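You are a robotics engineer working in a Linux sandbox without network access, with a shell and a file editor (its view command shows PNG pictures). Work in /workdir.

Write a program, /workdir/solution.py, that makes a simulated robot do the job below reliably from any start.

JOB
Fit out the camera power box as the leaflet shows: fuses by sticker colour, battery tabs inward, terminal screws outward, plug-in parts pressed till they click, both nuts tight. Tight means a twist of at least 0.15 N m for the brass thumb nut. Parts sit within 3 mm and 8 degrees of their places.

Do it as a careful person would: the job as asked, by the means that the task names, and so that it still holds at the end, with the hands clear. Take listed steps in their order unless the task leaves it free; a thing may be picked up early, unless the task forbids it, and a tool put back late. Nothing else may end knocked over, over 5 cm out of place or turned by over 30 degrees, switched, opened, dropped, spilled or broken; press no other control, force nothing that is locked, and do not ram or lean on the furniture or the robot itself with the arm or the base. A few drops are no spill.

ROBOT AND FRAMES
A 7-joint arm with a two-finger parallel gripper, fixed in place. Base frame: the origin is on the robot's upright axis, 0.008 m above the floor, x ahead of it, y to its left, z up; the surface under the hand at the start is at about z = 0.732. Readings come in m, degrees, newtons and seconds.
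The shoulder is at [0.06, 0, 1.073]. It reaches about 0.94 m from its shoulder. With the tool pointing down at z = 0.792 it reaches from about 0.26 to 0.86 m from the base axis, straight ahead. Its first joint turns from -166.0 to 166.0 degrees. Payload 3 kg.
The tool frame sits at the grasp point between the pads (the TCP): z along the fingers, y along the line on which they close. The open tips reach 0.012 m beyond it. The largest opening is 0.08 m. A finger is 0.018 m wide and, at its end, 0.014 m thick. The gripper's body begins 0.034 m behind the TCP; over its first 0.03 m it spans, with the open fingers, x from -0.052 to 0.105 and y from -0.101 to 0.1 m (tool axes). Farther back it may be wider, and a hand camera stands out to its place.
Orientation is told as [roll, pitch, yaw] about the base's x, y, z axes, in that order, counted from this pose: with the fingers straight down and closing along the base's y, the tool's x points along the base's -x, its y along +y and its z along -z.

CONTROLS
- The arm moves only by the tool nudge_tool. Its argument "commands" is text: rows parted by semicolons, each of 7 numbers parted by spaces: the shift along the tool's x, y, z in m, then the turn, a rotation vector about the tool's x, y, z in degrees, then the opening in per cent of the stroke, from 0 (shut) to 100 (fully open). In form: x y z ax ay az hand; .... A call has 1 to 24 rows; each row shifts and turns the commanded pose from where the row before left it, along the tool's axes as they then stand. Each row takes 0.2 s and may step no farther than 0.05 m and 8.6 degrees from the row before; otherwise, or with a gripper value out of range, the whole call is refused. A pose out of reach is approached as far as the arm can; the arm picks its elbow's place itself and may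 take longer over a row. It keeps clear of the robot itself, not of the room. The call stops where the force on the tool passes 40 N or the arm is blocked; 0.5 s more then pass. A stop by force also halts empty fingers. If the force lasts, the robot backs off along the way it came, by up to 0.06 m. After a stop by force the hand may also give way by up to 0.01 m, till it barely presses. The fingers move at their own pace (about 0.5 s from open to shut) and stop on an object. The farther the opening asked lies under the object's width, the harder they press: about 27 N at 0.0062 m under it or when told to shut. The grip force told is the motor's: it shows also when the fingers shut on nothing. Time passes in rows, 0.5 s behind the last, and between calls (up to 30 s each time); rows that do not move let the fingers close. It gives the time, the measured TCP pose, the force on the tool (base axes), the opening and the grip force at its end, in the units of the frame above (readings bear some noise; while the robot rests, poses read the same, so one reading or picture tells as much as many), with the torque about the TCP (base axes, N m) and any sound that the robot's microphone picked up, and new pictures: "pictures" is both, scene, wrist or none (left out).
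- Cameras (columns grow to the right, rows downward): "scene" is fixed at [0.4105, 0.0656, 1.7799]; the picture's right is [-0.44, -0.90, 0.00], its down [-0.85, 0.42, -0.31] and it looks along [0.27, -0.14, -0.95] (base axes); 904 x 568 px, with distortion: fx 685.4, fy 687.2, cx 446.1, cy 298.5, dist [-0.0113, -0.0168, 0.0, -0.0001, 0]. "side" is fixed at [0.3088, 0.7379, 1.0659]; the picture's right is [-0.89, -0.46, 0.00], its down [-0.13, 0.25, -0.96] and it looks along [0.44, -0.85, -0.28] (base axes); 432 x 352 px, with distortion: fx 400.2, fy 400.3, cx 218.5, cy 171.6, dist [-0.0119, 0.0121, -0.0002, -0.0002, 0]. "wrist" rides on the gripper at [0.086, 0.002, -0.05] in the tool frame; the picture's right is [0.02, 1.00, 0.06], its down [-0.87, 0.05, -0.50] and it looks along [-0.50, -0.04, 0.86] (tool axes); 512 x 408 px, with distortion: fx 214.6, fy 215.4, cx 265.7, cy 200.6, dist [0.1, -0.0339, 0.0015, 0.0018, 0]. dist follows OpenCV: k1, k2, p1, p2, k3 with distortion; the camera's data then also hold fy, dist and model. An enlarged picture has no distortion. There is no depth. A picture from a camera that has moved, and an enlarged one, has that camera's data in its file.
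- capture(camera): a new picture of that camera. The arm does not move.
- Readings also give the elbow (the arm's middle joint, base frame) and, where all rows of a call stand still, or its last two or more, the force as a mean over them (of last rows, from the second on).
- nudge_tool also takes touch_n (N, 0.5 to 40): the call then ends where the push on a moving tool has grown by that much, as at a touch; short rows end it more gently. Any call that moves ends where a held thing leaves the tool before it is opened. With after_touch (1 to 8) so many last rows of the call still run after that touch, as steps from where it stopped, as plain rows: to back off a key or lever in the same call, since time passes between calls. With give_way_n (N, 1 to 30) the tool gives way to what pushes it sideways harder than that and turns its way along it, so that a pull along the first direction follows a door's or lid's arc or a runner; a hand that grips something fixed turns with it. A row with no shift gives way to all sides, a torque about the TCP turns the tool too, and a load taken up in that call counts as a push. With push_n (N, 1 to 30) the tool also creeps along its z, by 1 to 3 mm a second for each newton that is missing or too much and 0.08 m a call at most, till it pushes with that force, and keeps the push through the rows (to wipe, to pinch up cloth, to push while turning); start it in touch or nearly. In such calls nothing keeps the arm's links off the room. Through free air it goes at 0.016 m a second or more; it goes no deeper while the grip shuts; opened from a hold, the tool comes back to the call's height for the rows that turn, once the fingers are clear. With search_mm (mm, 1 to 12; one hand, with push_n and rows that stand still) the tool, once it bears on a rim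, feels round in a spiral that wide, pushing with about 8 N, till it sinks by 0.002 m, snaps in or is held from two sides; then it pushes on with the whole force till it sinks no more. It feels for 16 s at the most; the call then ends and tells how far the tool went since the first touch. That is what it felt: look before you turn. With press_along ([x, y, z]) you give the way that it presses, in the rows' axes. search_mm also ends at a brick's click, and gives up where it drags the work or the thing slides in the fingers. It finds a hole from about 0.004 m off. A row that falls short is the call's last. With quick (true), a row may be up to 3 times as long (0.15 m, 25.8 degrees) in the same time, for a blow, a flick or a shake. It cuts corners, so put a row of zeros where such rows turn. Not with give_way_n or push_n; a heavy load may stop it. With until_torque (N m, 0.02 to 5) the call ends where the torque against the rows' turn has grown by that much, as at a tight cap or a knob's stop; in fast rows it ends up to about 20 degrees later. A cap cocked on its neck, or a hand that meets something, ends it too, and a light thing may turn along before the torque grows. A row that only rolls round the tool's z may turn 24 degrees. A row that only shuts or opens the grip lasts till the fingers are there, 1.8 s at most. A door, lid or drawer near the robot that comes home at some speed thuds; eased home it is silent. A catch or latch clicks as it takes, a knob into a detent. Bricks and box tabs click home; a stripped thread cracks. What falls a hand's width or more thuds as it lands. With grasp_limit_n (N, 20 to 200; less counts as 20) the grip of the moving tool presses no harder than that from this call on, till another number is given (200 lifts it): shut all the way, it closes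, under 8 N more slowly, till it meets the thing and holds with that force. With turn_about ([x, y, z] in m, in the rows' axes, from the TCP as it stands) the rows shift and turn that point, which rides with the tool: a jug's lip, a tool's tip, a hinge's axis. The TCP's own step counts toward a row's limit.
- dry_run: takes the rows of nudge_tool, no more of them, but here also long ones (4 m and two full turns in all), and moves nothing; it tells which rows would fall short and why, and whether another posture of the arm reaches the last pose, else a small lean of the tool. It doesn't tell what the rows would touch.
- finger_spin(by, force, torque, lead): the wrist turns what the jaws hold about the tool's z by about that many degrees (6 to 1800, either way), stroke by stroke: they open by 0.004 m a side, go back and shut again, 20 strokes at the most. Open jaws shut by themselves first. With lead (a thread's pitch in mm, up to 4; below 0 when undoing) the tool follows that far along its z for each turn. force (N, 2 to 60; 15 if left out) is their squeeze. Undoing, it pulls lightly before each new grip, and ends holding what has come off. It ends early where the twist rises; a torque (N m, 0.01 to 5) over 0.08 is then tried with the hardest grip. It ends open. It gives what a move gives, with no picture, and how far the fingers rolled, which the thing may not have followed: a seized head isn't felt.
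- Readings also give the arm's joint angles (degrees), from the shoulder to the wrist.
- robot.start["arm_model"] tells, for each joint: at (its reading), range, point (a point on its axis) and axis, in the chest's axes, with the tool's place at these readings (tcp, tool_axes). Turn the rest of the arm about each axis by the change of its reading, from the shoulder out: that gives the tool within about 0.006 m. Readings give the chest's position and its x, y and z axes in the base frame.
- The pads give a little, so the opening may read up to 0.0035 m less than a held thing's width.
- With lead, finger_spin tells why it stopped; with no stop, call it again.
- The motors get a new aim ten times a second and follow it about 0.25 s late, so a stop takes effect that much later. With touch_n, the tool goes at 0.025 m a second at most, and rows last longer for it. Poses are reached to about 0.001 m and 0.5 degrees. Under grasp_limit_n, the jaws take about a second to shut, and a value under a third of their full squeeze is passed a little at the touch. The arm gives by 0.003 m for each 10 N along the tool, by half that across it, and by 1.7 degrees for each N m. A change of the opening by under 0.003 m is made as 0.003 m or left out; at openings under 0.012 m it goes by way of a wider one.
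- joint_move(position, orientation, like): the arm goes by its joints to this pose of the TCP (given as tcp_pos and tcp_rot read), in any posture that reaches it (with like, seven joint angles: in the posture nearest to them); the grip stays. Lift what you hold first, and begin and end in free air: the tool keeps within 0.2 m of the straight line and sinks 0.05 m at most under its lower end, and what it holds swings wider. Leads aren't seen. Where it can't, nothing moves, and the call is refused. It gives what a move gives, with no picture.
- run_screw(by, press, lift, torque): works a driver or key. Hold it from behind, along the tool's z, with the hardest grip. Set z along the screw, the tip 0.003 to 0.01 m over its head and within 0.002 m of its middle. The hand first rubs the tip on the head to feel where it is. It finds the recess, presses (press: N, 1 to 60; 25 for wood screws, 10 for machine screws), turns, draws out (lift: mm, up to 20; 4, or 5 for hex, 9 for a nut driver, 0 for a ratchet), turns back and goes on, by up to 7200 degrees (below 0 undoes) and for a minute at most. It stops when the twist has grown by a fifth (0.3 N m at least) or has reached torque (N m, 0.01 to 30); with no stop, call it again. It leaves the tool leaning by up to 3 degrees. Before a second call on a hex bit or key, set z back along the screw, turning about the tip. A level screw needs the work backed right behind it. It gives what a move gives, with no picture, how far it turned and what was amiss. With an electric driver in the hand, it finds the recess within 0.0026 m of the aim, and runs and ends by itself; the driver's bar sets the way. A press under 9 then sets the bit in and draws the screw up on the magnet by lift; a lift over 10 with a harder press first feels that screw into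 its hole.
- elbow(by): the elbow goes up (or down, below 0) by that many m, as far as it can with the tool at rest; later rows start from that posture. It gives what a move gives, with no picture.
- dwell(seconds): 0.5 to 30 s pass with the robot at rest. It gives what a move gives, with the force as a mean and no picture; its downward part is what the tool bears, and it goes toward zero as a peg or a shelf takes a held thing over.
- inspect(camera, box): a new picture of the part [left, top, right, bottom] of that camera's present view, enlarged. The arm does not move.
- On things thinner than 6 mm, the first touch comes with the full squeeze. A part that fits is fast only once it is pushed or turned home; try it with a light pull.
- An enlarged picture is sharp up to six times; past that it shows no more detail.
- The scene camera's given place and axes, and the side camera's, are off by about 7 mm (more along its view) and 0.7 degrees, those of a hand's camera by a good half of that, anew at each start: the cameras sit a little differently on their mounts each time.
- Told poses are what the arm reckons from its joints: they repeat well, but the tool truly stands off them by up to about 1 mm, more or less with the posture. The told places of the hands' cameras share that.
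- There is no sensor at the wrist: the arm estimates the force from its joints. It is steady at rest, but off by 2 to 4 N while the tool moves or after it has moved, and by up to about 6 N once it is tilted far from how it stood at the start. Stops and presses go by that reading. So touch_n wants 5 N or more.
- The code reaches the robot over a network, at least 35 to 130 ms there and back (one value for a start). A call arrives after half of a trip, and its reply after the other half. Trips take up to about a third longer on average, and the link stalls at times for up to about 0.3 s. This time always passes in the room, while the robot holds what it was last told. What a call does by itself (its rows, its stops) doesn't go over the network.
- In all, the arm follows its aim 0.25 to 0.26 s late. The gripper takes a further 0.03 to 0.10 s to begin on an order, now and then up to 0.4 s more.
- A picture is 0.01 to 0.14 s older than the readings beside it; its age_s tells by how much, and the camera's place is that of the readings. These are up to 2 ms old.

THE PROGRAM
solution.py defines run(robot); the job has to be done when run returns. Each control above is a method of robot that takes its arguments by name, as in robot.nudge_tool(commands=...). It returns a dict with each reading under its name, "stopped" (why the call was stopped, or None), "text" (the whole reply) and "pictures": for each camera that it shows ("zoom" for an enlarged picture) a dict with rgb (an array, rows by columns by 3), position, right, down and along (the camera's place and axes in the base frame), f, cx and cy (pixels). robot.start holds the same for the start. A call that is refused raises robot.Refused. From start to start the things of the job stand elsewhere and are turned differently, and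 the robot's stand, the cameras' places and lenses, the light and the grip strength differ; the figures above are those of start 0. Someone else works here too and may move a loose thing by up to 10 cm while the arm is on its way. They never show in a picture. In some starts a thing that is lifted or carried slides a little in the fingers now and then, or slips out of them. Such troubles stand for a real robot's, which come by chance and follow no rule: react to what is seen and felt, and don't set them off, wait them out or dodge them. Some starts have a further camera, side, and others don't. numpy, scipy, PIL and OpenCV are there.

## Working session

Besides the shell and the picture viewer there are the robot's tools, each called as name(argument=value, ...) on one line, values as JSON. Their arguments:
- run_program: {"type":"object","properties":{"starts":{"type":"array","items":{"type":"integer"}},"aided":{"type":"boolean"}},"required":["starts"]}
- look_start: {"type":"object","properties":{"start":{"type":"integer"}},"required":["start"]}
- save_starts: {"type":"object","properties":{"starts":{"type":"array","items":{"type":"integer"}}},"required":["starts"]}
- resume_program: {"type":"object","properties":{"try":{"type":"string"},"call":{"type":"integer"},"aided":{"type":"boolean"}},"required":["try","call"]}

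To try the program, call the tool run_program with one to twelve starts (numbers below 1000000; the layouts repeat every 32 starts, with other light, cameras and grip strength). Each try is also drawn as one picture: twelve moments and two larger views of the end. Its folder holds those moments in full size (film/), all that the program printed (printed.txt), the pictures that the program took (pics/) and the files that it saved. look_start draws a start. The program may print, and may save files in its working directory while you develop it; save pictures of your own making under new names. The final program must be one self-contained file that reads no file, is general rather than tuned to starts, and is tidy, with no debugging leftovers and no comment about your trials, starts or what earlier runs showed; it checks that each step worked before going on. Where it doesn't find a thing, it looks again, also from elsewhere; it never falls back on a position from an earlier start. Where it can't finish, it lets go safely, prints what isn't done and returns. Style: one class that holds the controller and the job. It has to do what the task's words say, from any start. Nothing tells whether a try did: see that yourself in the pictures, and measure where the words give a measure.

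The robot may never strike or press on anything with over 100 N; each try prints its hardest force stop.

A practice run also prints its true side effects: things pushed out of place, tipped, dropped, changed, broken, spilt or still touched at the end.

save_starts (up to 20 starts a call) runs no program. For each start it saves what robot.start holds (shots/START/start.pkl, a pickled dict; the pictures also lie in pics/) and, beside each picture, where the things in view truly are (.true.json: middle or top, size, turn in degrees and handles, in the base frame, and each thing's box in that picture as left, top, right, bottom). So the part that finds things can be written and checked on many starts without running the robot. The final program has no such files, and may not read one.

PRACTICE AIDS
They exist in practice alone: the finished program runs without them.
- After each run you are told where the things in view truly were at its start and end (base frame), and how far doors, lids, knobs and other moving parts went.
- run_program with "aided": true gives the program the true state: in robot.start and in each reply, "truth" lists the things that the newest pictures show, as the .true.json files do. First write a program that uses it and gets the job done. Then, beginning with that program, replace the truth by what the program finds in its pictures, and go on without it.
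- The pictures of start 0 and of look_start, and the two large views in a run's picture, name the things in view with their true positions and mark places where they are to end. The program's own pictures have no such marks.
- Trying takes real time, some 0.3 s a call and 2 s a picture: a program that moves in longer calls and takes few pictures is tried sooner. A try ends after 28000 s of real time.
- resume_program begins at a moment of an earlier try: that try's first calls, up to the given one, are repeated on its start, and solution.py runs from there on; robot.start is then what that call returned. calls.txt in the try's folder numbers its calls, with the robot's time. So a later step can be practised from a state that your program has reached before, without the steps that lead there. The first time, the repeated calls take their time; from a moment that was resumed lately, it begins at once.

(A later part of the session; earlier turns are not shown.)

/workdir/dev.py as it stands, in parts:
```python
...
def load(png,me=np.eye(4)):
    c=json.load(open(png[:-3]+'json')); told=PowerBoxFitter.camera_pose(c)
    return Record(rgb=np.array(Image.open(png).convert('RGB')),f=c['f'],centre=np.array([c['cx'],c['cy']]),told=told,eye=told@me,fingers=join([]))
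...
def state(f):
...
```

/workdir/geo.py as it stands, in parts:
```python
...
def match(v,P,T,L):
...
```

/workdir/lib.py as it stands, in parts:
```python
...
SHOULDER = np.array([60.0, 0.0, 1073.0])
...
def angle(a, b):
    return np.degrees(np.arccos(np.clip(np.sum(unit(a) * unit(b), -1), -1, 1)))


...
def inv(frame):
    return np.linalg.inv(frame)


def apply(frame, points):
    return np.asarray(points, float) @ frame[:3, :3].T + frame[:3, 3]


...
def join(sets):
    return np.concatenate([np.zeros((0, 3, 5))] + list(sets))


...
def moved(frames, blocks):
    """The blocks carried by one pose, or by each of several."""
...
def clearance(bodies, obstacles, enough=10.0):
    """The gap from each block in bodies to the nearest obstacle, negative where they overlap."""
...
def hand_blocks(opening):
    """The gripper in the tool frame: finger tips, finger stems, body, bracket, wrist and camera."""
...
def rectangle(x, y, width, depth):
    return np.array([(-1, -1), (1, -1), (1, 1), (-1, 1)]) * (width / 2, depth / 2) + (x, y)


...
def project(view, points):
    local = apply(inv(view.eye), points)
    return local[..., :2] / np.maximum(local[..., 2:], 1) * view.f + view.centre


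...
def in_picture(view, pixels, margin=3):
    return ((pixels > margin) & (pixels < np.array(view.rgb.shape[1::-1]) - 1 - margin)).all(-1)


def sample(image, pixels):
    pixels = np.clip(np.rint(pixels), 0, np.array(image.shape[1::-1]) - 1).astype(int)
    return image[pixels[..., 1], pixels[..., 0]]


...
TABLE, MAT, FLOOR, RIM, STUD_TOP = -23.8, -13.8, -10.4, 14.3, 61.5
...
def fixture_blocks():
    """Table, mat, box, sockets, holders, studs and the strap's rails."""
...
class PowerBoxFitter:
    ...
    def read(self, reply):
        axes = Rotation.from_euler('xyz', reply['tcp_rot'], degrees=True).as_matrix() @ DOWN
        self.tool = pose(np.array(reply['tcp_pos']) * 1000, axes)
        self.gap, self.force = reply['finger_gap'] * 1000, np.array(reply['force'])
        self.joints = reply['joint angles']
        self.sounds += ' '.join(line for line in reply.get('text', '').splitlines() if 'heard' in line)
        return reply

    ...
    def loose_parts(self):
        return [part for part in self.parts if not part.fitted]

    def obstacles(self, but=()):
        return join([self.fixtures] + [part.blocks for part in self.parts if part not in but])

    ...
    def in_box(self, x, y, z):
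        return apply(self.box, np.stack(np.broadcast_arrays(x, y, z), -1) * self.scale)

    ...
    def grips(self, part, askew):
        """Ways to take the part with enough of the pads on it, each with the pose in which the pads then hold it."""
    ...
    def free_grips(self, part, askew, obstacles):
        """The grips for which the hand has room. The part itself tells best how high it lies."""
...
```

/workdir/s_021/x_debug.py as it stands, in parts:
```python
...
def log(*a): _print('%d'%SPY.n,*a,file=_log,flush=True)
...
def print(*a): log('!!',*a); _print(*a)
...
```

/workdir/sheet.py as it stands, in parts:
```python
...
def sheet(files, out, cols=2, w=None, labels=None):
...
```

```bash
cd /workdir && ls runs | tail -30; ls runs/021_start4 | head -80; grep -n '!!' runs/021_start4/log.txt | head -5; tail -5 runs/021_start4/log.txt; cat sheet.py; cat g8.py; df -h /workdir | tail -1; du -sh runs
```

```text
013_start13
013_start2
013_start3
013_start4
013_start5
013_start6
013_start7
013_start8
013_start9
014_start10
014_start2
015_start10
016_start0
016_start2
017_start0
018_start0
019_start0
020_start0
021_start1
021_start10
021_start13
021_start14
021_start15
021_start2
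021_start3
021_start4
021_start5
021_start6
021_start8
021_start9
0027_study.pkl
0033_study.pkl
0037_study.pkl
0149_study.pkl
0153_study.pkl
0159_study.pkl
0163_study.pkl
0169_study.pkl
0175_study.pkl
0179_study.pkl
0185_state.pkl
0198_hold.pkl
0214_hold.pkl
0235_state.pkl
0239_study.pkl
0247_hold.pkl
0265_hold.pkl
0280_state.pkl
0293_hold.pkl
0308_state.pkl
0308_study.pkl
0321_hold.pkl
0333_state.pkl
0347_hold.pkl
0378_state.pkl
0390_hold.pkl
0411_state.pkl
0424_hold.pkl
0440_state.pkl
0455_hold.pkl
0475_state.pkl
0488_hold.pkl
0507_hold.pkl
0526_hold.pkl
0543_hold.pkl
0559_hold.pkl
0578_hold.pkl
0593_hold.pkl
0612_state.pkl
0627_hold.pkl
0644_hold.pkl
0664_hold.pkl
0680_state.pkl
0693_hold.pkl
0709_hold.pkl
0728_hold.pkl
0746_state.pkl
0763_state.pkl
0778_state.pkl
0793_state.pkl
0810_state.pkl
0827_state.pkl
0844_state.pkl
0861_state.pkl
0878_state.pkl
0895_state.pkl
0912_state.pkl
0929_state.pkl
0946_state.pkl
0965_state.pkl
0982_state.pkl
0997_state.pkl
1012_state.pkl
1027_state.pkl
1042_state.pkl
1057_state.pkl
1072_state.pkl
1087_state.pkl
1102_state.pkl
1117_state.pkl
1132_state.pkl
1147_state.pkl
1162_state.pkl
1177_state.pkl
1192_state.pkl
1209_state.pkl
1226_state.pkl
1241_state.pkl
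1258_state.pkl
1260_end.pkl
150:746 !! Trying again: no way was found to take the orange fuse
153:763 !! Trying again: no way was found to take the orange fuse
156:778 !! Trying again: no way was found to take the orange fuse
159:793 !! Trying again: no way was found to take the orange fuse
162:810 !! Trying again: no way was found to take the orange fuse
1241 search
1258 search end, missing []
1258 !! Trying again: no way was found to take the orange fuse
1260 !! Not done: orange fuse, terminal, terminal, terminal, terminal, terminal, terminal.
1260 END done 11 scale 0.992 sim 2542 real 2607 cpu 236
import sys, numpy as np
from PIL import Image, ImageDraw
def sheet(files, out, cols=2, w=None, labels=None):
    ims=[Image.open(f).convert('RGB') if isinstance(f,str) else Image.fromarray(f) for f in files]
    if w: ims=[i.resize((w,int(i.height*w/i.width)), Image.LANCZOS) for i in ims]
    W=max(i.width for i in ims); H=max(i.height for i in ims)
    rows=(len(ims)+cols-1)//cols
    S=Image.new('RGB',(W*cols,H*rows))
    d=ImageDraw.Draw(S)
    for k,i in enumerate(ims):
        S.paste(i,((k%cols)*W,(k//cols)*H))
        t=labels[k] if labels else (files[k][-40:] if isinstance(files[k],str) else str(k))
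        d.text(((k%cols)*W+3,(k//cols)*H+3),t,fill=(255,255,0))
    S.save(out)
if __name__=='__main__':
    sheet(sys.argv[4:], sys.argv[1], int(sys.argv[2]), int(sys.argv[3]) or None)
from dev import *
F=pickle.load(open('fits.pkl','rb'))
def sim(j,verbose=False):
    out=[]
    def carry(p,m,step=None):
        out.append('%s %s%s'%(p.kind.name,'' if step else 'PARK ',describe(j,p,m))); j.parts.remove(p)
        if m.goal=='seat': step.done=True; return j.note(p.kind,step.seat,True)
        fr=m.place
        if m.goal=='table':
            fr=levelled(fr)
        q=j.note(p.kind,fr); q.set_out=p.set_out+1 if step else 0; return q
    j.carry_out=carry; j.look_again=lambda p:p; j.search=lambda *a,**k:None; j.check_seat=lambda s,p:p
    k=0; bad=[]
    for g in j.list_steps():
        steps=j.steps[k:k+len(g)]; k+=len(g); fails=0
        for i in range(30):
            if not any(p.kind is s.kind and not s.done for p in j.loose_parts() for s in steps) or fails>1: break
            try: j.advance(steps)
            except RuntimeError as e: fails+=1; out.append('!! %s'%e)
        for s in steps:
            if not s.done:
                c=[p for p in j.loose_parts() if p.kind is s.kind]
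                if c: bad.append((s.kind.name,(apply(inv(j.box),c[0].frame[:3,3])/j.scale).round())); j.parts.remove(c[0])
                s.done=True; j.note(s.kind,s.seat,True)
    if verbose: print('\n'.join(out))
    return len(out),sum('PARK' in o for o in out),sum('*' in o for o in out),bad
def setup(D):
    j=fulljob(D)
    for x in F:
        if x['n']==D['n'] and x['sc']>.5 and all(norm(p.frame[:3,3]-x['T'][:3,3])>3 for p in j.parts): j.note(j.kinds[x['k'].name],x['T'])
    return j
if __name__=='__main__':
  for D in data():
    if len(sys.argv)>1 and str(D['n']) not in sys.argv[1:]: continue
    j=setup(D); t=time.time()
    print('== start',D['n'],'shoulder',(apply(inv(j.box),SHOULDER)).round(),sim(j,len(sys.argv)>1),'%.0fs'%(time.time()-t))
/dev/vda        252G  4.7G   77G   6% /
3.0G	runs
```

View /workdir/start0/pics/000_scene.png

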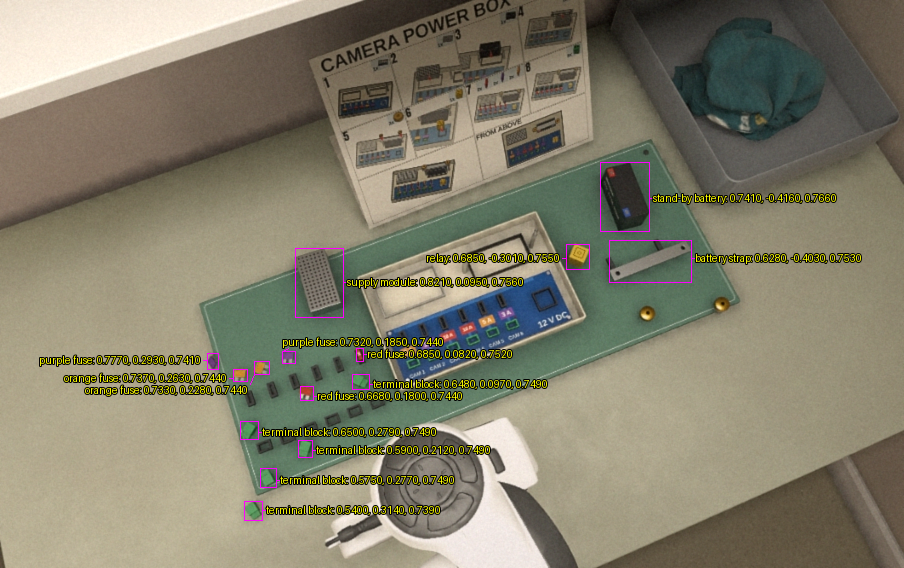

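```bash
cd /workdir && ls shots; cat > i1.py <<'E'
from dev import *
j,D=state('runs/021_start4/0746_state.pkl')
for p in j.loose_parts():
    print(p.kind.name,(apply(inv(j.box),p.frame[:3,3])/j.scale).round(1),(inv(j.box)@p.frame)[:3,:3].round(2).tolist())
print(apply(inv(j.box),SHOULDER))
E
python i1.py; ls runs/021_start4/pics | wc -l; grep -n 'orange fuse' runs/021_start4/log.txt | head; ls runs/021_start4/pics | sed -n 1,10p
```

```text
0
1
10
11
12
13
14
15
2
3
32
33
34
35
36
37
38
39
4
40
41
42
43
44
45
46
47
5
6
7
8
9
terminal [-275.   -29.4   -7.2] [[0.42, 0.0, 0.91], [0.91, -0.0, -0.42], [0.0, 1.0, -0.0]]
terminal [-226.3  -86.    -6.3] [[-0.48, 0.0, 0.88], [0.88, 0.0, 0.48], [-0.0, 1.0, -0.0]]
terminal [-335.1   -4.    -6.9] [[-0.38, 0.0, 0.93], [0.93, 0.0, 0.38], [0.0, 1.0, -0.0]]
terminal [-370.9  -50.5   -6.7] [[0.81, -0.0, -0.59], [-0.59, -0.0, -0.81], [-0.0, 1.0, -0.0]]
terminal [-347.2  -78.    -6.7] [[0.52, -0.0, -0.85], [-0.85, -0.0, -0.52], [0.0, 1.0, -0.0]]
terminal [-386.  -129.8  -11.7] [[-0.93, -0.24, -0.3], [-0.15, -0.49, 0.86], [-0.35, 0.84, 0.42]]
orange fuse [-143.5    8.3  -11.3] [[0.92, -0.05, -0.4], [0.4, 0.12, 0.91], [0.01, -0.99, 0.13]]
[  46.   -662.83  306.66]
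750
6:46   study [-142.    9.   -8.] nut 0.31 relay 0.08 orange fuse 0.77 up [-0.0, -1.0, -0.0]
8:59   study [-237.   28.   -4.] nut 0.18 relay 0.00 orange fuse 0.72 up [-0.0, 0.0, 1.0]
22:145   study [-143.    8.  -11.] orange fuse 0.80 up [0.01, -0.99, 0.13] moved [-0.2  0.1  0.1] 7
93:447   study [-234.   23.    1.] orange fuse 0.73 up [0.0, 0.0, 1.0] moved [ 0.4  0.2 -0.3] 0
94:447 MOVE orange fuse [-233.   23.    0.] seat t0/r0>t0/r0 cy o8,8 [-85.  22.  16.] t=1051
98:475   study [-85.  23.  16.] orange fuse 0.74 up [-0.0, -0.0, 1.0] moved [ 0.  -0.3 -0.1] 0
99:475   DONE orange fuse [1.  0.4 0.7] 0.1
150:746 !! Trying again: no way was found to take the orange fuse
153:763 !! Trying again: no way was found to take the orange fuse
156:778 !! Trying again: no way was found to take the orange fuse
000_scene.json
000_scene.png
000_side.json
000_side.png
000_wrist.json
000_wrist.png
002_zoom.json
002_zoom.png
004_zoom.json
004_zoom.png
```

```bash
cd /workdir && ls runs/021_start4/pics | grep -E '^(14[0-9]|04[0-9])_.*png'; python - <<'E'
from sheet import sheet
from PIL import Image
import numpy as np, glob
fs=sorted(glob.glob('runs/021_start4/pics/14[0-5]_zoom.png'))[-2:]
sheet(fs,'t.png',2,600)
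E
python - <<'E'
import sys; sys.path.insert(0,'/workdir')
from sheet import sheet
sheet(['/workdir/shots/%d/pics/000_scene.png'%i for i in (1,2,3,4,5,6)],'/workdir/t2.png',2,900)
E
```

```text
041_zoom.png
044_zoom.png
046_zoom.png
049_zoom.png
141_zoom.png
147_zoom.png
```

View /workdir/t.png

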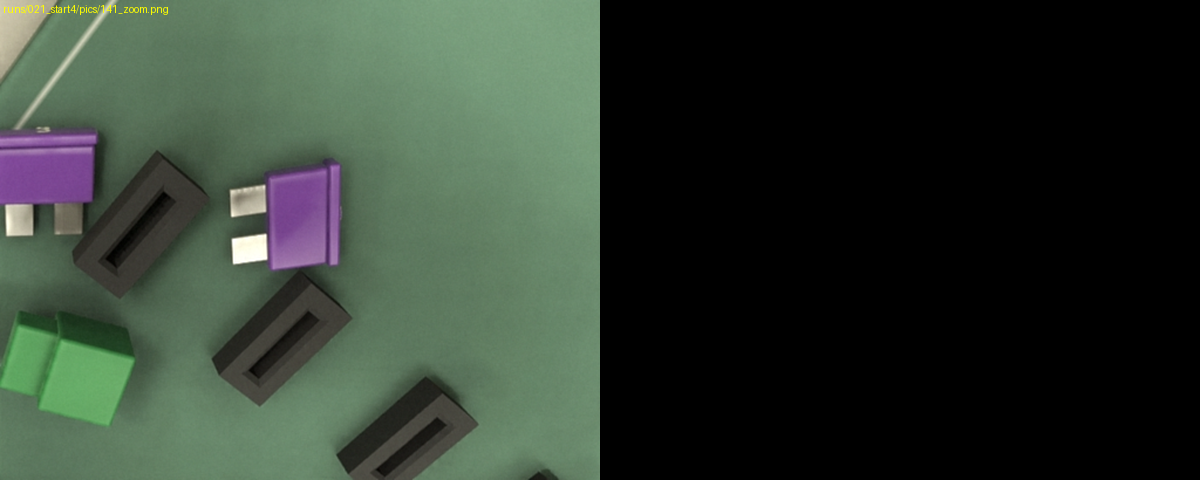

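View /workdir/t2.png

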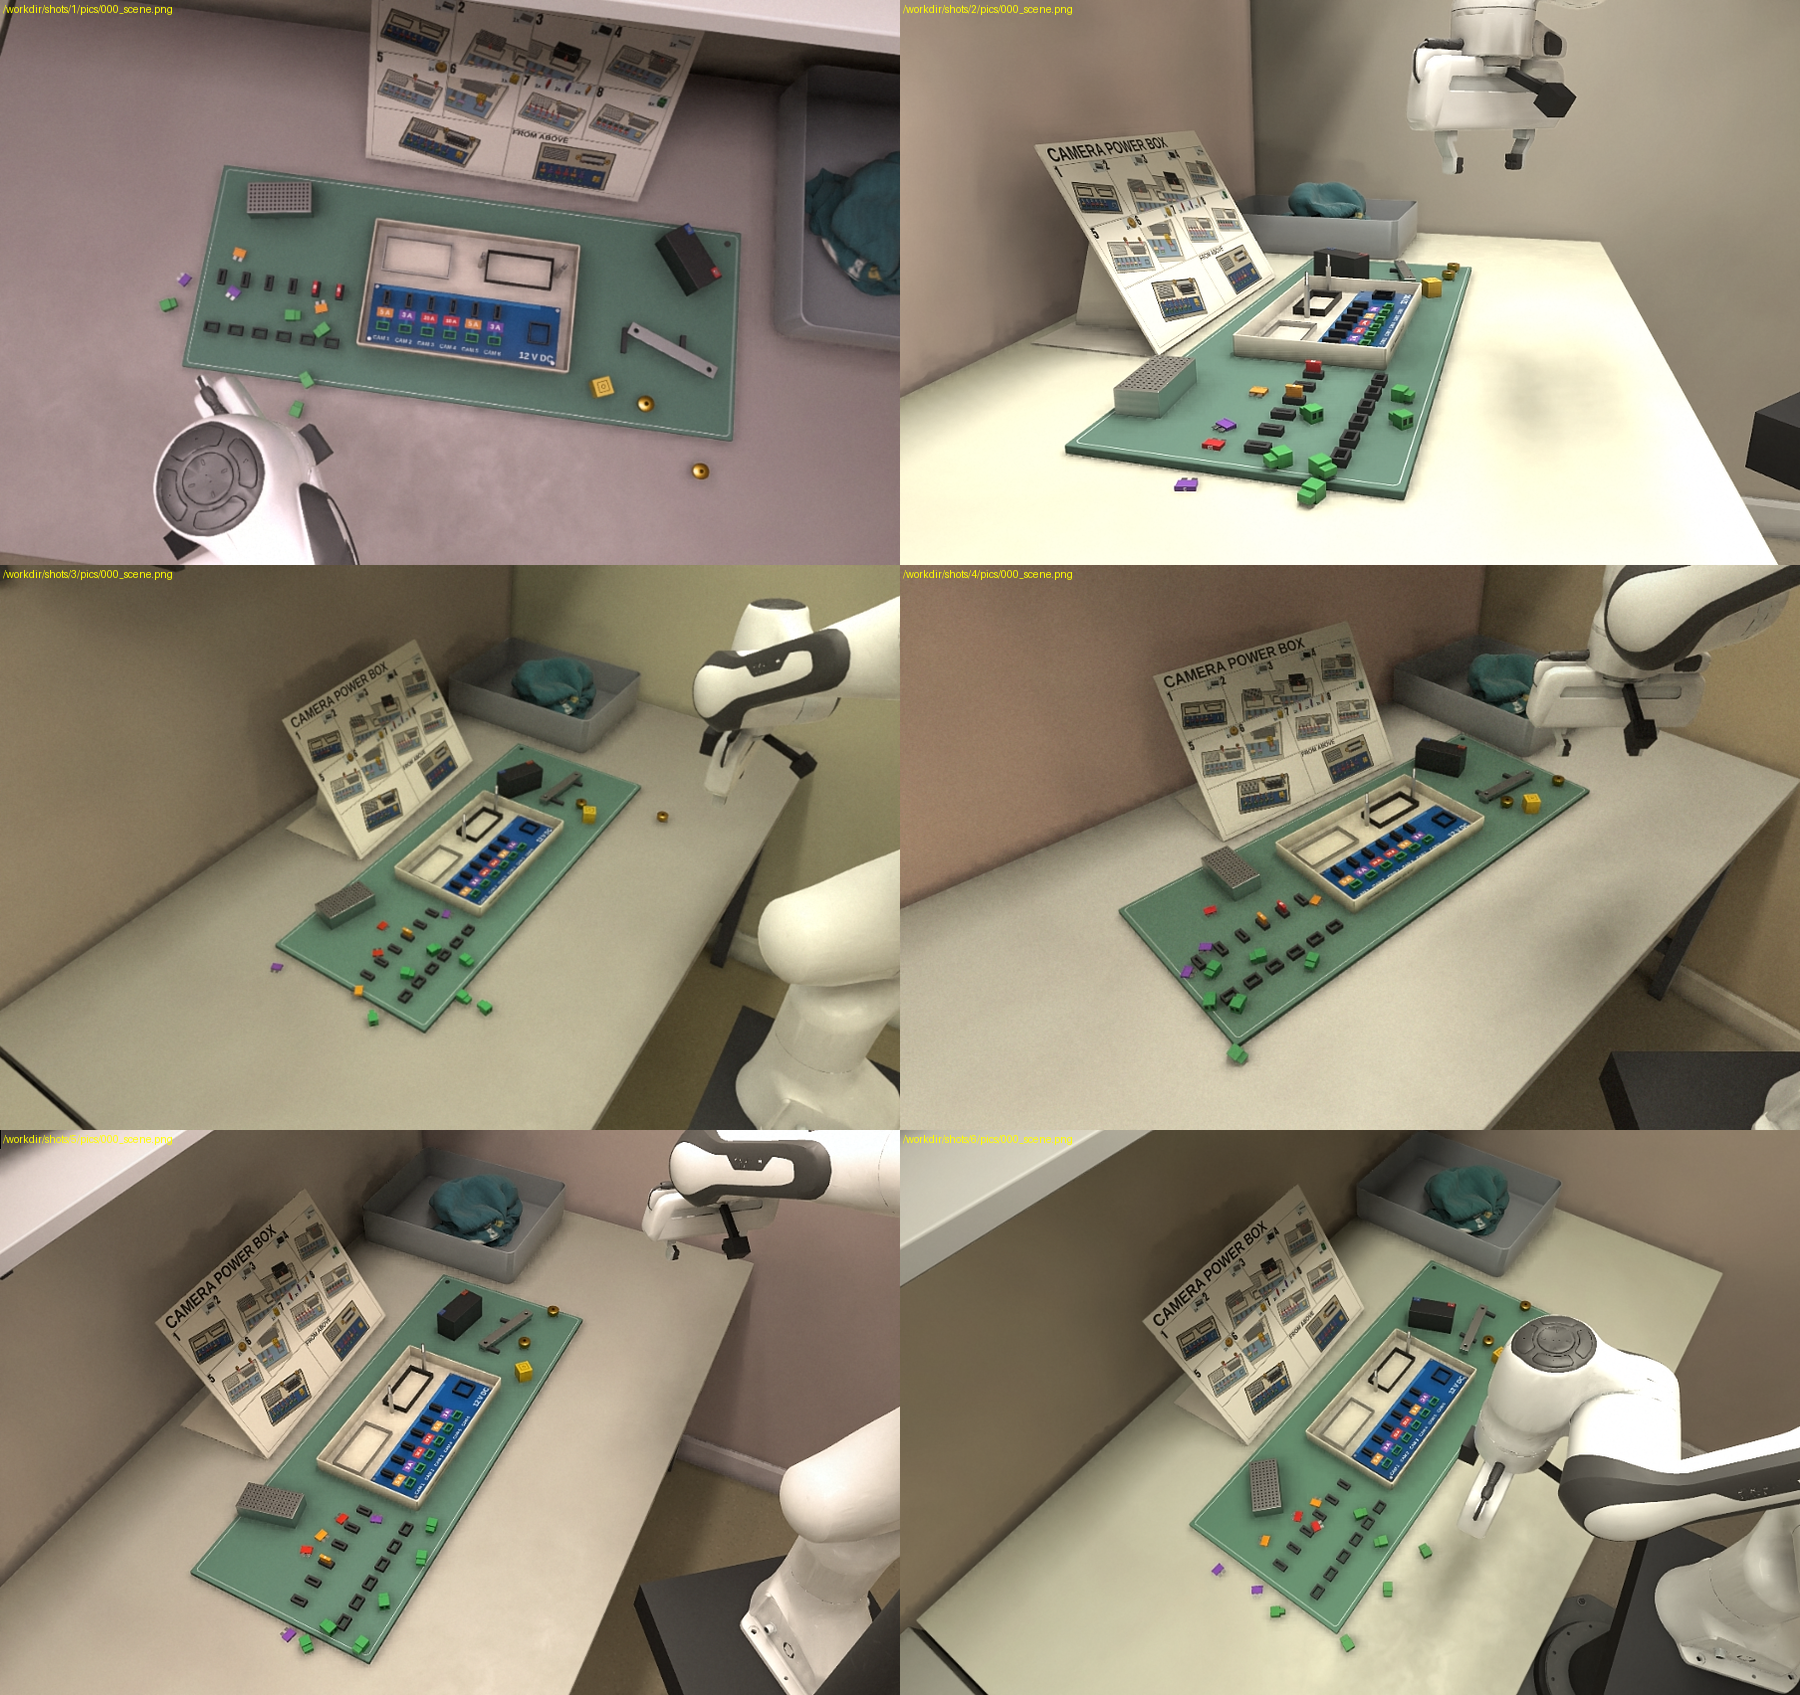

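```bash
cd /workdir && cat > i1.py <<'E'
from dev import *
j,D=state('runs/021_start4/0746_state.pkl')
p=[p for p in j.loose_parts() if p.kind.shape=='fuse'][0]
obs=join([j.obstacles([p]),j.keep_out])
print(clearance(p.blocks,j.fixtures[1:2]))
for askew in (0,1):
    g=j.grips(p,askew); fg=j.free_grips(p,askew,obs); print(askew,len(g),len(fg))
    hands = np.repeat(hand_blocks(0)[None], len(g), 0)
    hands[:, :, 1, 3] += np.sign(hands[:, :, 1, 3]) * (g['width'][:, None] / 2 + 1.7)
    sp=clearance(moved(g['tool'],hands),obs,6.0)-(0.5, 0.5, 1, 1, 1, 2, 1.2, 4, 1)
    for i in np.argsort(-sp.min(1))[:6]:
        T=inv(j.box)@g['tool'][i]; print(sp[i].round(1),T[:3,1].round(2),T[:3,2].round(2),T[:3,3].round(1))
E
python i1.py; python - <<'E'
import sys; sys.path.insert(0,'/workdir')
from sheet import sheet
sheet(['/workdir/runs/021_start4/pics/044_zoom.png','/workdir/runs/021_start4/pics/046_zoom.png'],'/workdir/t.png',2,500)
E
```

```text
[-0.22  0.69  0.51  0.57]
0 467 0
[-1.9 -3.3  5.   5.   1.3  4.  -2.3  2.   5. ] [ 0.4  -0.91 -0.13] [ 0.69  0.39 -0.61] [-143.7    2.5    0.9]
[-1.7 -3.3  5.   5.   2.8  4.   0.2  2.   5. ] [ 0.4  -0.91 -0.13] [ 0.67  0.38 -0.63] [-143.4    2.7    1. ]
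[-1.8 -3.3  5.   4.7  4.3  4.   2.7  2.   5. ] [ 0.4  -0.91 -0.13] [ 0.65  0.38 -0.66] [-143.2    2.7    1.1]
[-1.6 -3.3  5.   3.5  5.   4.   4.8  2.   5. ] [ 0.4  -0.91 -0.13] [ 0.62  0.37 -0.7 ] [-142.6    2.9    1.3]
[-1.7 -3.3  5.  -0.   5.   4.   4.8  2.   5. ] [ 0.4  -0.91 -0.13] [ 0.49  0.33 -0.81] [-141.2    3.5    1.5]
[-3.2 -3.3  5.   5.   1.4  4.  -2.3  2.   5. ] [ 0.4  -0.91 -0.13] [ 0.69  0.39 -0.61] [-145.8    1.6    0.9]
1 1576 0
[-1.1 -1.5 -0.3  5.   5.   4.   4.8  2.   5. ] [-0.35 -0.93 -0.1 ] [ 0.18  0.03 -0.98] [-140.9    4.9    1.2]
[ 0.9 -1.5  0.2  5.   5.   4.   4.8  2.   5. ] [-0.35 -0.93 -0.1 ] [ 0.18  0.03 -0.98] [-143.     4.     1.2]
[ 2.6 -1.5  0.8  5.   5.   4.   4.8  2.   5. ] [-0.35 -0.93 -0.1 ] [ 0.18  0.03 -0.98] [-145.     3.1    1.2]
[ 2.6 -1.5  2.5  5.   5.   4.   4.8  2.   5. ] [-0.35 -0.93 -0.1 ] [ 0.18  0.03 -0.98] [-147.5    2.1    1.2]
[ 2.5 -1.6 -0.9  5.   5.   4.   4.8  2.   5. ] [-0.35 -0.93 -0.1 ] [-0.05  0.12 -0.99] [-146.3    3.7    0.6]
[ 0.2 -1.7  1.5  5.   5.   4.   4.8  2.   5. ] [-0.35 -0.93 -0.1 ] [-0.05  0.12 -0.99] [-148.8    2.6    0.6]
```

View /workdir/t.png

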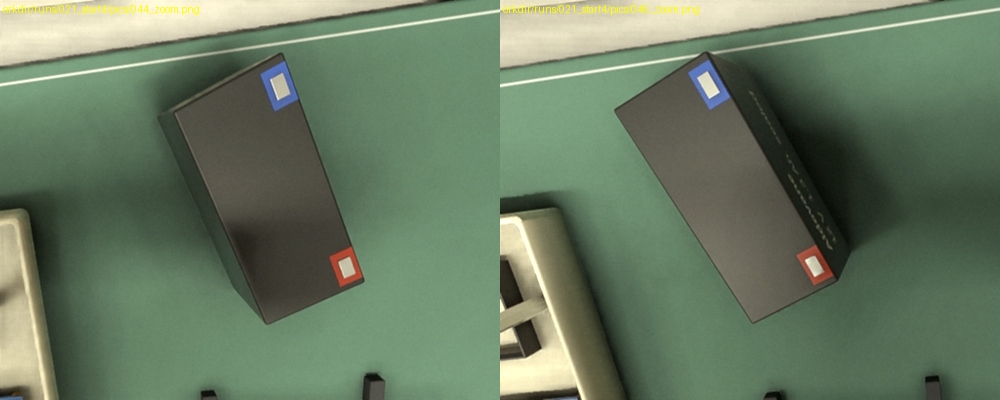

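```bash
cd /workdir && cat > i2.py <<'E'
import glob,re,sys,collections
C=collections.defaultdict(lambda:[0,[]])
for f in sorted(sum((glob.glob('runs/%s_start*/log.txt'%a) for a in sys.argv[1:]),[])):
    L=open(f).read().split('\n'); n=f.split('start')[1].split('/')[0]
    cur=None
    for l in L:
        m=re.match(r'(\d+) MOVE (?:\w+ )?(fuse|terminal|nut|relay|supply|battery|strap) (\[.*?\]) (\S+)( PARK)? (\S+) c(\w)',l)
        if m: cur=(m[2],m[4]+(m[5] or ''),m[7]); C[cur][0]+=1; at=m[3]
        elif cur and ('!!' in l or 'NOT SEATED' in l) and 'fitted out' not in l and 'no way' not in l and 'Not done' not in l:
            C[cur][1].append('%s:%s %s'%(n,l.split()[0],' '.join(l.split()[5:10]) if '!!' in l else 'NOTSEATED')); cur=None
for k in sorted(C): print(k,C[k][0],C[k][1])
E
python i2.py 021
cat > i3.py <<'E'
from dev import *
ims=[]
for n in sys.argv[1:]:
    d='runs/021_start%s'%n; j,D=state(glob.glob(d+'/*_end.pkl')[0])
    vs=[load(f,j.mount_error) for f in sorted(glob.glob(d+'/pics/*_zoom.png'))[:90]]
    vs=[v for v in vs if v.f<700]
    xs,ys=np.meshgrid(np.arange(-440,500,1.0),np.arange(230,-160,-1.0)); P=j.in_box(xs,ys,MAT)
    best=np.full(xs.shape,1e9); im=np.zeros(xs.shape+(3,),np.uint8)
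    for v in vs:
        u=project(v,P); c=angle(v.eye[:3,3]-P,Z); ok=in_picture(v,u,2)&(c<best)&(u[...,1]<v.rgb.shape[0]*.8)
        im[ok]=sample(v.rgb,u)[ok]; best[ok]=c[ok]
    for b in fixture_blocks()[1:]:
        lo,hi=b[:,3]-b[:,4],b[:,3]+b[:,4]
        cv2.rectangle(im,(round(lo[0]+440),round(230-lo[1])),(round(hi[0]+440),round(230-hi[1])),(255,0,255),1)
    ims.append(im); print(n,j.scale,len(vs))
sheet(ims,'t.png',2,labels=sys.argv[1:])
E
python i3.py 1 2 3 4 6 10
```

```text
('battery', 'seat', 'y') 12 []
('battery', 'table', 'y') 3 []
('battery', 'table*', 'y') 3 []
('fuse', 'holder', 'x') 51 []
('fuse', 'seat', 'y') 71 []
('fuse', 'table', 'x') 35 ['1:670 fingers did not get round', '6:704 fingers did not get round', '6:798 fingers did not get round', '6:868 fingers did not get round', '6:889 fingers did not get round']
('fuse', 'table', 'z') 38 ['10:526 fingers did not take the', '10:604 fingers did not take the', '10:631 fingers did not take the', '14:572 fingers did not take the', '14:871 fingers did not take the', '15:523 fingers did not take the', '2:663 fingers did not take the', '2:778 fingers did not take the', '3:453 fingers did not take the', '3:480 fingers did not take the', '3:646 fingers did not take the', '3:676 fingers did not take the', '3:710 fingers did not take the', '3:806 fingers did not get round', '3:831 fingers did not get round', '3:851 fingers did not get round', '5:697 fingers did not take the', '5:779 fingers did not take the', '5:808 fingers did not take the', '5:835 fingers did not get round', '5:862 fingers did not get round', '5:889 fingers did not get round', '5:919 fingers did not get round', '5:947 fingers did not take the', '6:674 fingers did not take the', '6:823 fingers did not get round', '6:846 fingers did not take the',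 '9:488 fingers did not take the', '9:653 fingers did not take the', '9:677 fingers did not take the', '9:699 fingers did not take the', '9:721 fingers did not take the']
('fuse', 'table*', 'x') 5 []
('fuse', 'table*', 'z') 2 []
('nut', 'seat', 'x') 16 []
('nut', 'seat', 'y') 8 []
('relay', 'seat', 'x') 5 []
('relay', 'seat', 'y') 7 []
('strap', 'seat', 'y') 14 ['13:247 NOTSEATED', '15:204 NOTSEATED']
('strap', 'table', 'y') 1 []
('supply', 'seat', 'y') 14 ['14:185 fingers did not get round', '2:204 hand met something on its']
('supply', 'table', 'y') 4 ['5:184 fingers did not get round']
('supply', 'table*', 'y') 4 []
('terminal', 'seat', 'x') 67 ['9:1083 terminal slipped out of the']
('terminal', 'table', 'x') 89 ['10:969 fingers did not get round', '2:1091 fingers did not get round']
('terminal', 'table', 'y') 5 []
('terminal', 'table', 'z') 18 []
1 0.9397613712238845 48
2 0.9669617634759896 32
3 0.9513655442459797 70
4 0.9916727331808939 82
6 0.9763488736243241 30
10 0.9776849764656584 29
```

View /workdir/t.png

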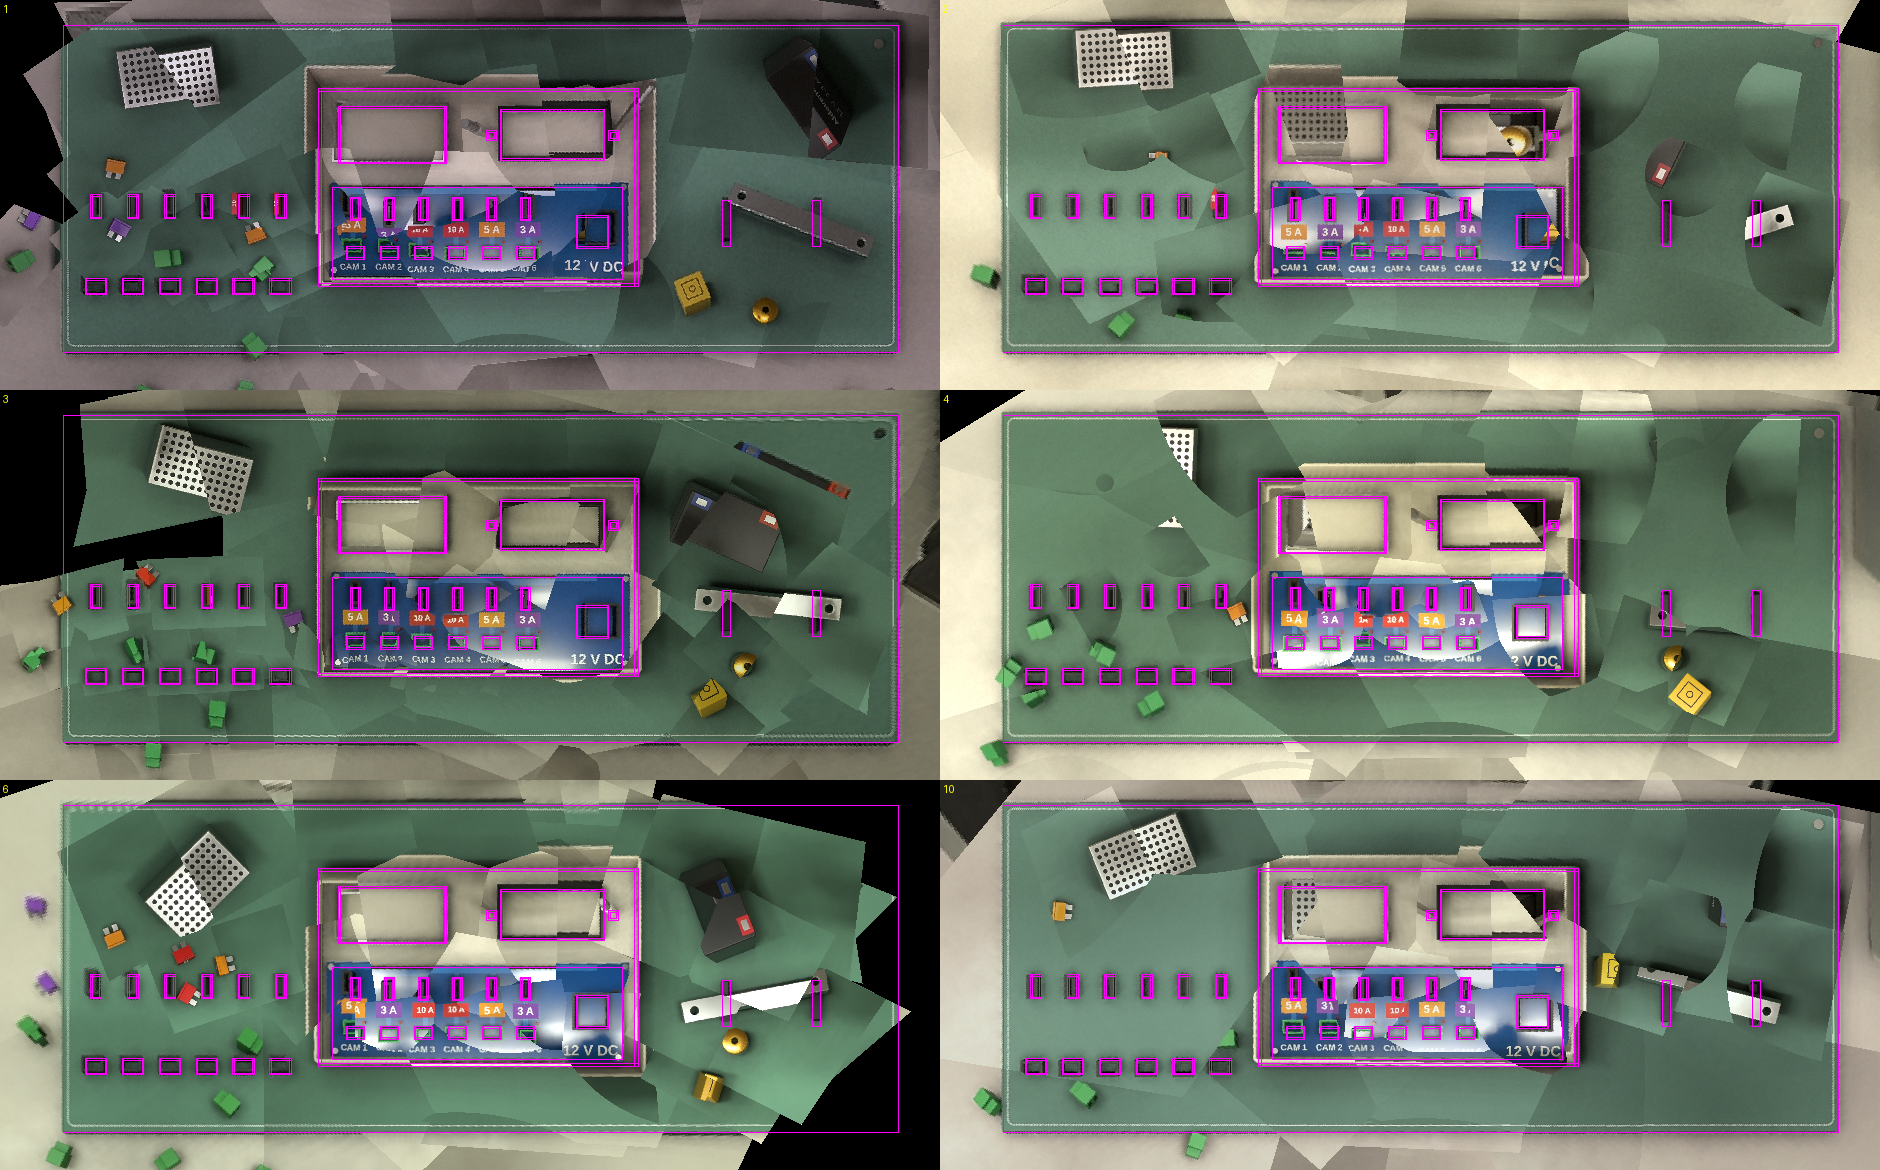

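```bash
cd /workdir && for a in 1:670 6:704 6:798 6:868 6:889 3:806 5:835 10:969 2:1091; do n=${a%:*}; c=${a#*:}; echo "== $a"; grep -B4 "^$c !!" runs/021_start$n/log.txt | cut -c1-200; done; sed -n 664,672p runs/021_start1/calls.txt | cut -c1-300; ls runs/021_start1 | grep -v pkl
```

```text
== 1:670
662   study [-51.  23.  16.] purple fuse 0.69 up [0.0, 0.0, 1.0] moved [-0.  -0.6  1. ] 0
662   DONE purple fuse [0.5 0.1 1.1] 0.2
667   study [-404.   13.  -23.] purple fuse 0.69 up [0.0, -1.0, -0.0] moved [-0.2 -0.   1.1] 3
667 MOVE purple fuse [-404.   13.  -22.] table t-24/r0>t-24/r0 cx o8,8 [ -30. -180.  -21.] t=1335
670 !! Trying again: the fingers did not get round the purple fuse
== 6:704
676 search
696 search end, missing []
701   study [-398.   32.  -21.] purple fuse 0.70 up [-0.0, -1.0, -0.0] moved [-0.  -0.1 -0.1] 0
701 MOVE purple fuse [-398.   32.  -21.] table t-0/r-0>t0/r-0 cx o8,8 [ 330. -180.  -21.] t=1386
704 !! Trying again: the fingers did not get round the purple fuse
== 6:798
791   study [-51.  22.  17.] purple fuse 0.73 up [0.0, 0.0, 1.0] moved [-0.3  0.2  0.1] 0
791   DONE purple fuse [1.  0.3 1.2] 0.1
795   study [-398.   32.  -21.] purple fuse 0.70 up [-0.01, -1.0, 0.08] moved [-0.1  0.1 -0.1] 5
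795 MOVE purple fuse [-398.   32.  -21.] table t-5/r0>t-0/r-0 cx o8,8 [ 330. -180.  -21.] t=1538
798 !! Trying again: the fingers did not get round the purple fuse
== 6:868
848 search
860 search end, missing []
865   study [-398.   32.  -21.] purple fuse 0.71 up [-0.03, -1.0, 0.07] moved [-1.5 -3.4 -0.4] 5
865 MOVE purple fuse [-400.   28.  -21.] table t4/r-2>t-0/r-0 cx o8,8 [ 330. -180.  -21.] t=1651
868 !! Trying again: the fingers did not get round the purple fuse
== 6:889
869 search
881 search end, missing []
886   study [-400.   28.  -21.] purple fuse 0.72 up [0.0, -1.0, -0.0] moved [ 0.   0.2 -0. ] 4
886 MOVE purple fuse [-400.   29.  -21.] table t0/r-0>t0/r-0 cx o8,8 [ 330. -180.  -21.] t=1686
889 !! Trying again: the fingers did not get round the purple fuse
== 3:806
797   study [85. 22. 16.] purple fuse 0.74 up [-0.0, -0.0, 1.0] moved [ 0.  -0.4  1.1] 0
797   DONE purple fuse [ 0.3 -0.1  1.1] 0.0
801   study [-393.    4.  -22.] orange fuse 0.74 up [0.0, 1.0, 0.0] moved [-0.7  3.2 -0.1] 1
801 MOVE orange fuse [-393.    7.  -22.] table t-0/r-0>t0/r-0 cz o8,8 [ 150. -180.  -21.] t=1558
806 !! Trying again: the fingers did not get round the orange fuse
== 5:835
810 search
827 search end, missing []
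831   study [-393.   15.  -21.] purple fuse 0.77 up [0.0, -1.0, -0.0] moved [ 0.8  1.1 -0.5] 0
831 MOVE purple fuse [-392.   16.  -21.] table t24/r0>t24/r-0 cz o8,8 [-330. -240.  -21.] t=1607
835 !! Trying again: the fingers did not get round the purple fuse
== 10:969
962   study [ 17. -22.  17.] terminal 0.82 up [0.0, 0.0, 1.0] moved [ 0.  -0.1 -0.3] 0
962   DONE terminal [-0.   0.5  0.6] 0.3
966   study [-393.  -91.  -14.] terminal 0.86 up [-0.18, 0.97, -0.18] moved [-0.3  0.1 -0.9] 1
966 MOVE terminal [-393.  -90.  -15.] table t10/r-11>t-0/r-0 cx o8,8 [-330. -240.  -17.] t=1718
969 !! Trying again: the fingers did not get round the terminal
== 2:1091
1083   study [ 17. -22.  16.] terminal 0.83 up [-0.01, 0.02, 1.0] moved [-0.4  0.2 -0.2] 1
1083   DONE terminal [-0.   0.9 -0.1] 1.1
1087   study [-394.  -46.  -16.] terminal 0.91 up [0.0, 1.0, 0.0] moved [ 0.1  0.1 -0.3] 0
1087 MOVE terminal [-394.  -46.  -17.] table t0/r-0>t-0/r0 cx o9,9 [-330. -240.  -16.] t=2056
1091 !! Trying again: the fingers did not get round the terminal
664 1333.1 s nudge_tool
665 1333.2 s inspect
666 1334.9 s nudge_tool
667 1335.0 s inspect
668 1341.3 s nudge_tool
669 1343.8 s nudge_tool
670 1345.5 s nudge_tool
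671 1346.9 s nudge_tool
672 1349.7 s nudge_tool
calls.txt
film
film.png
log.txt
pics
printed.txt
solution.py
```

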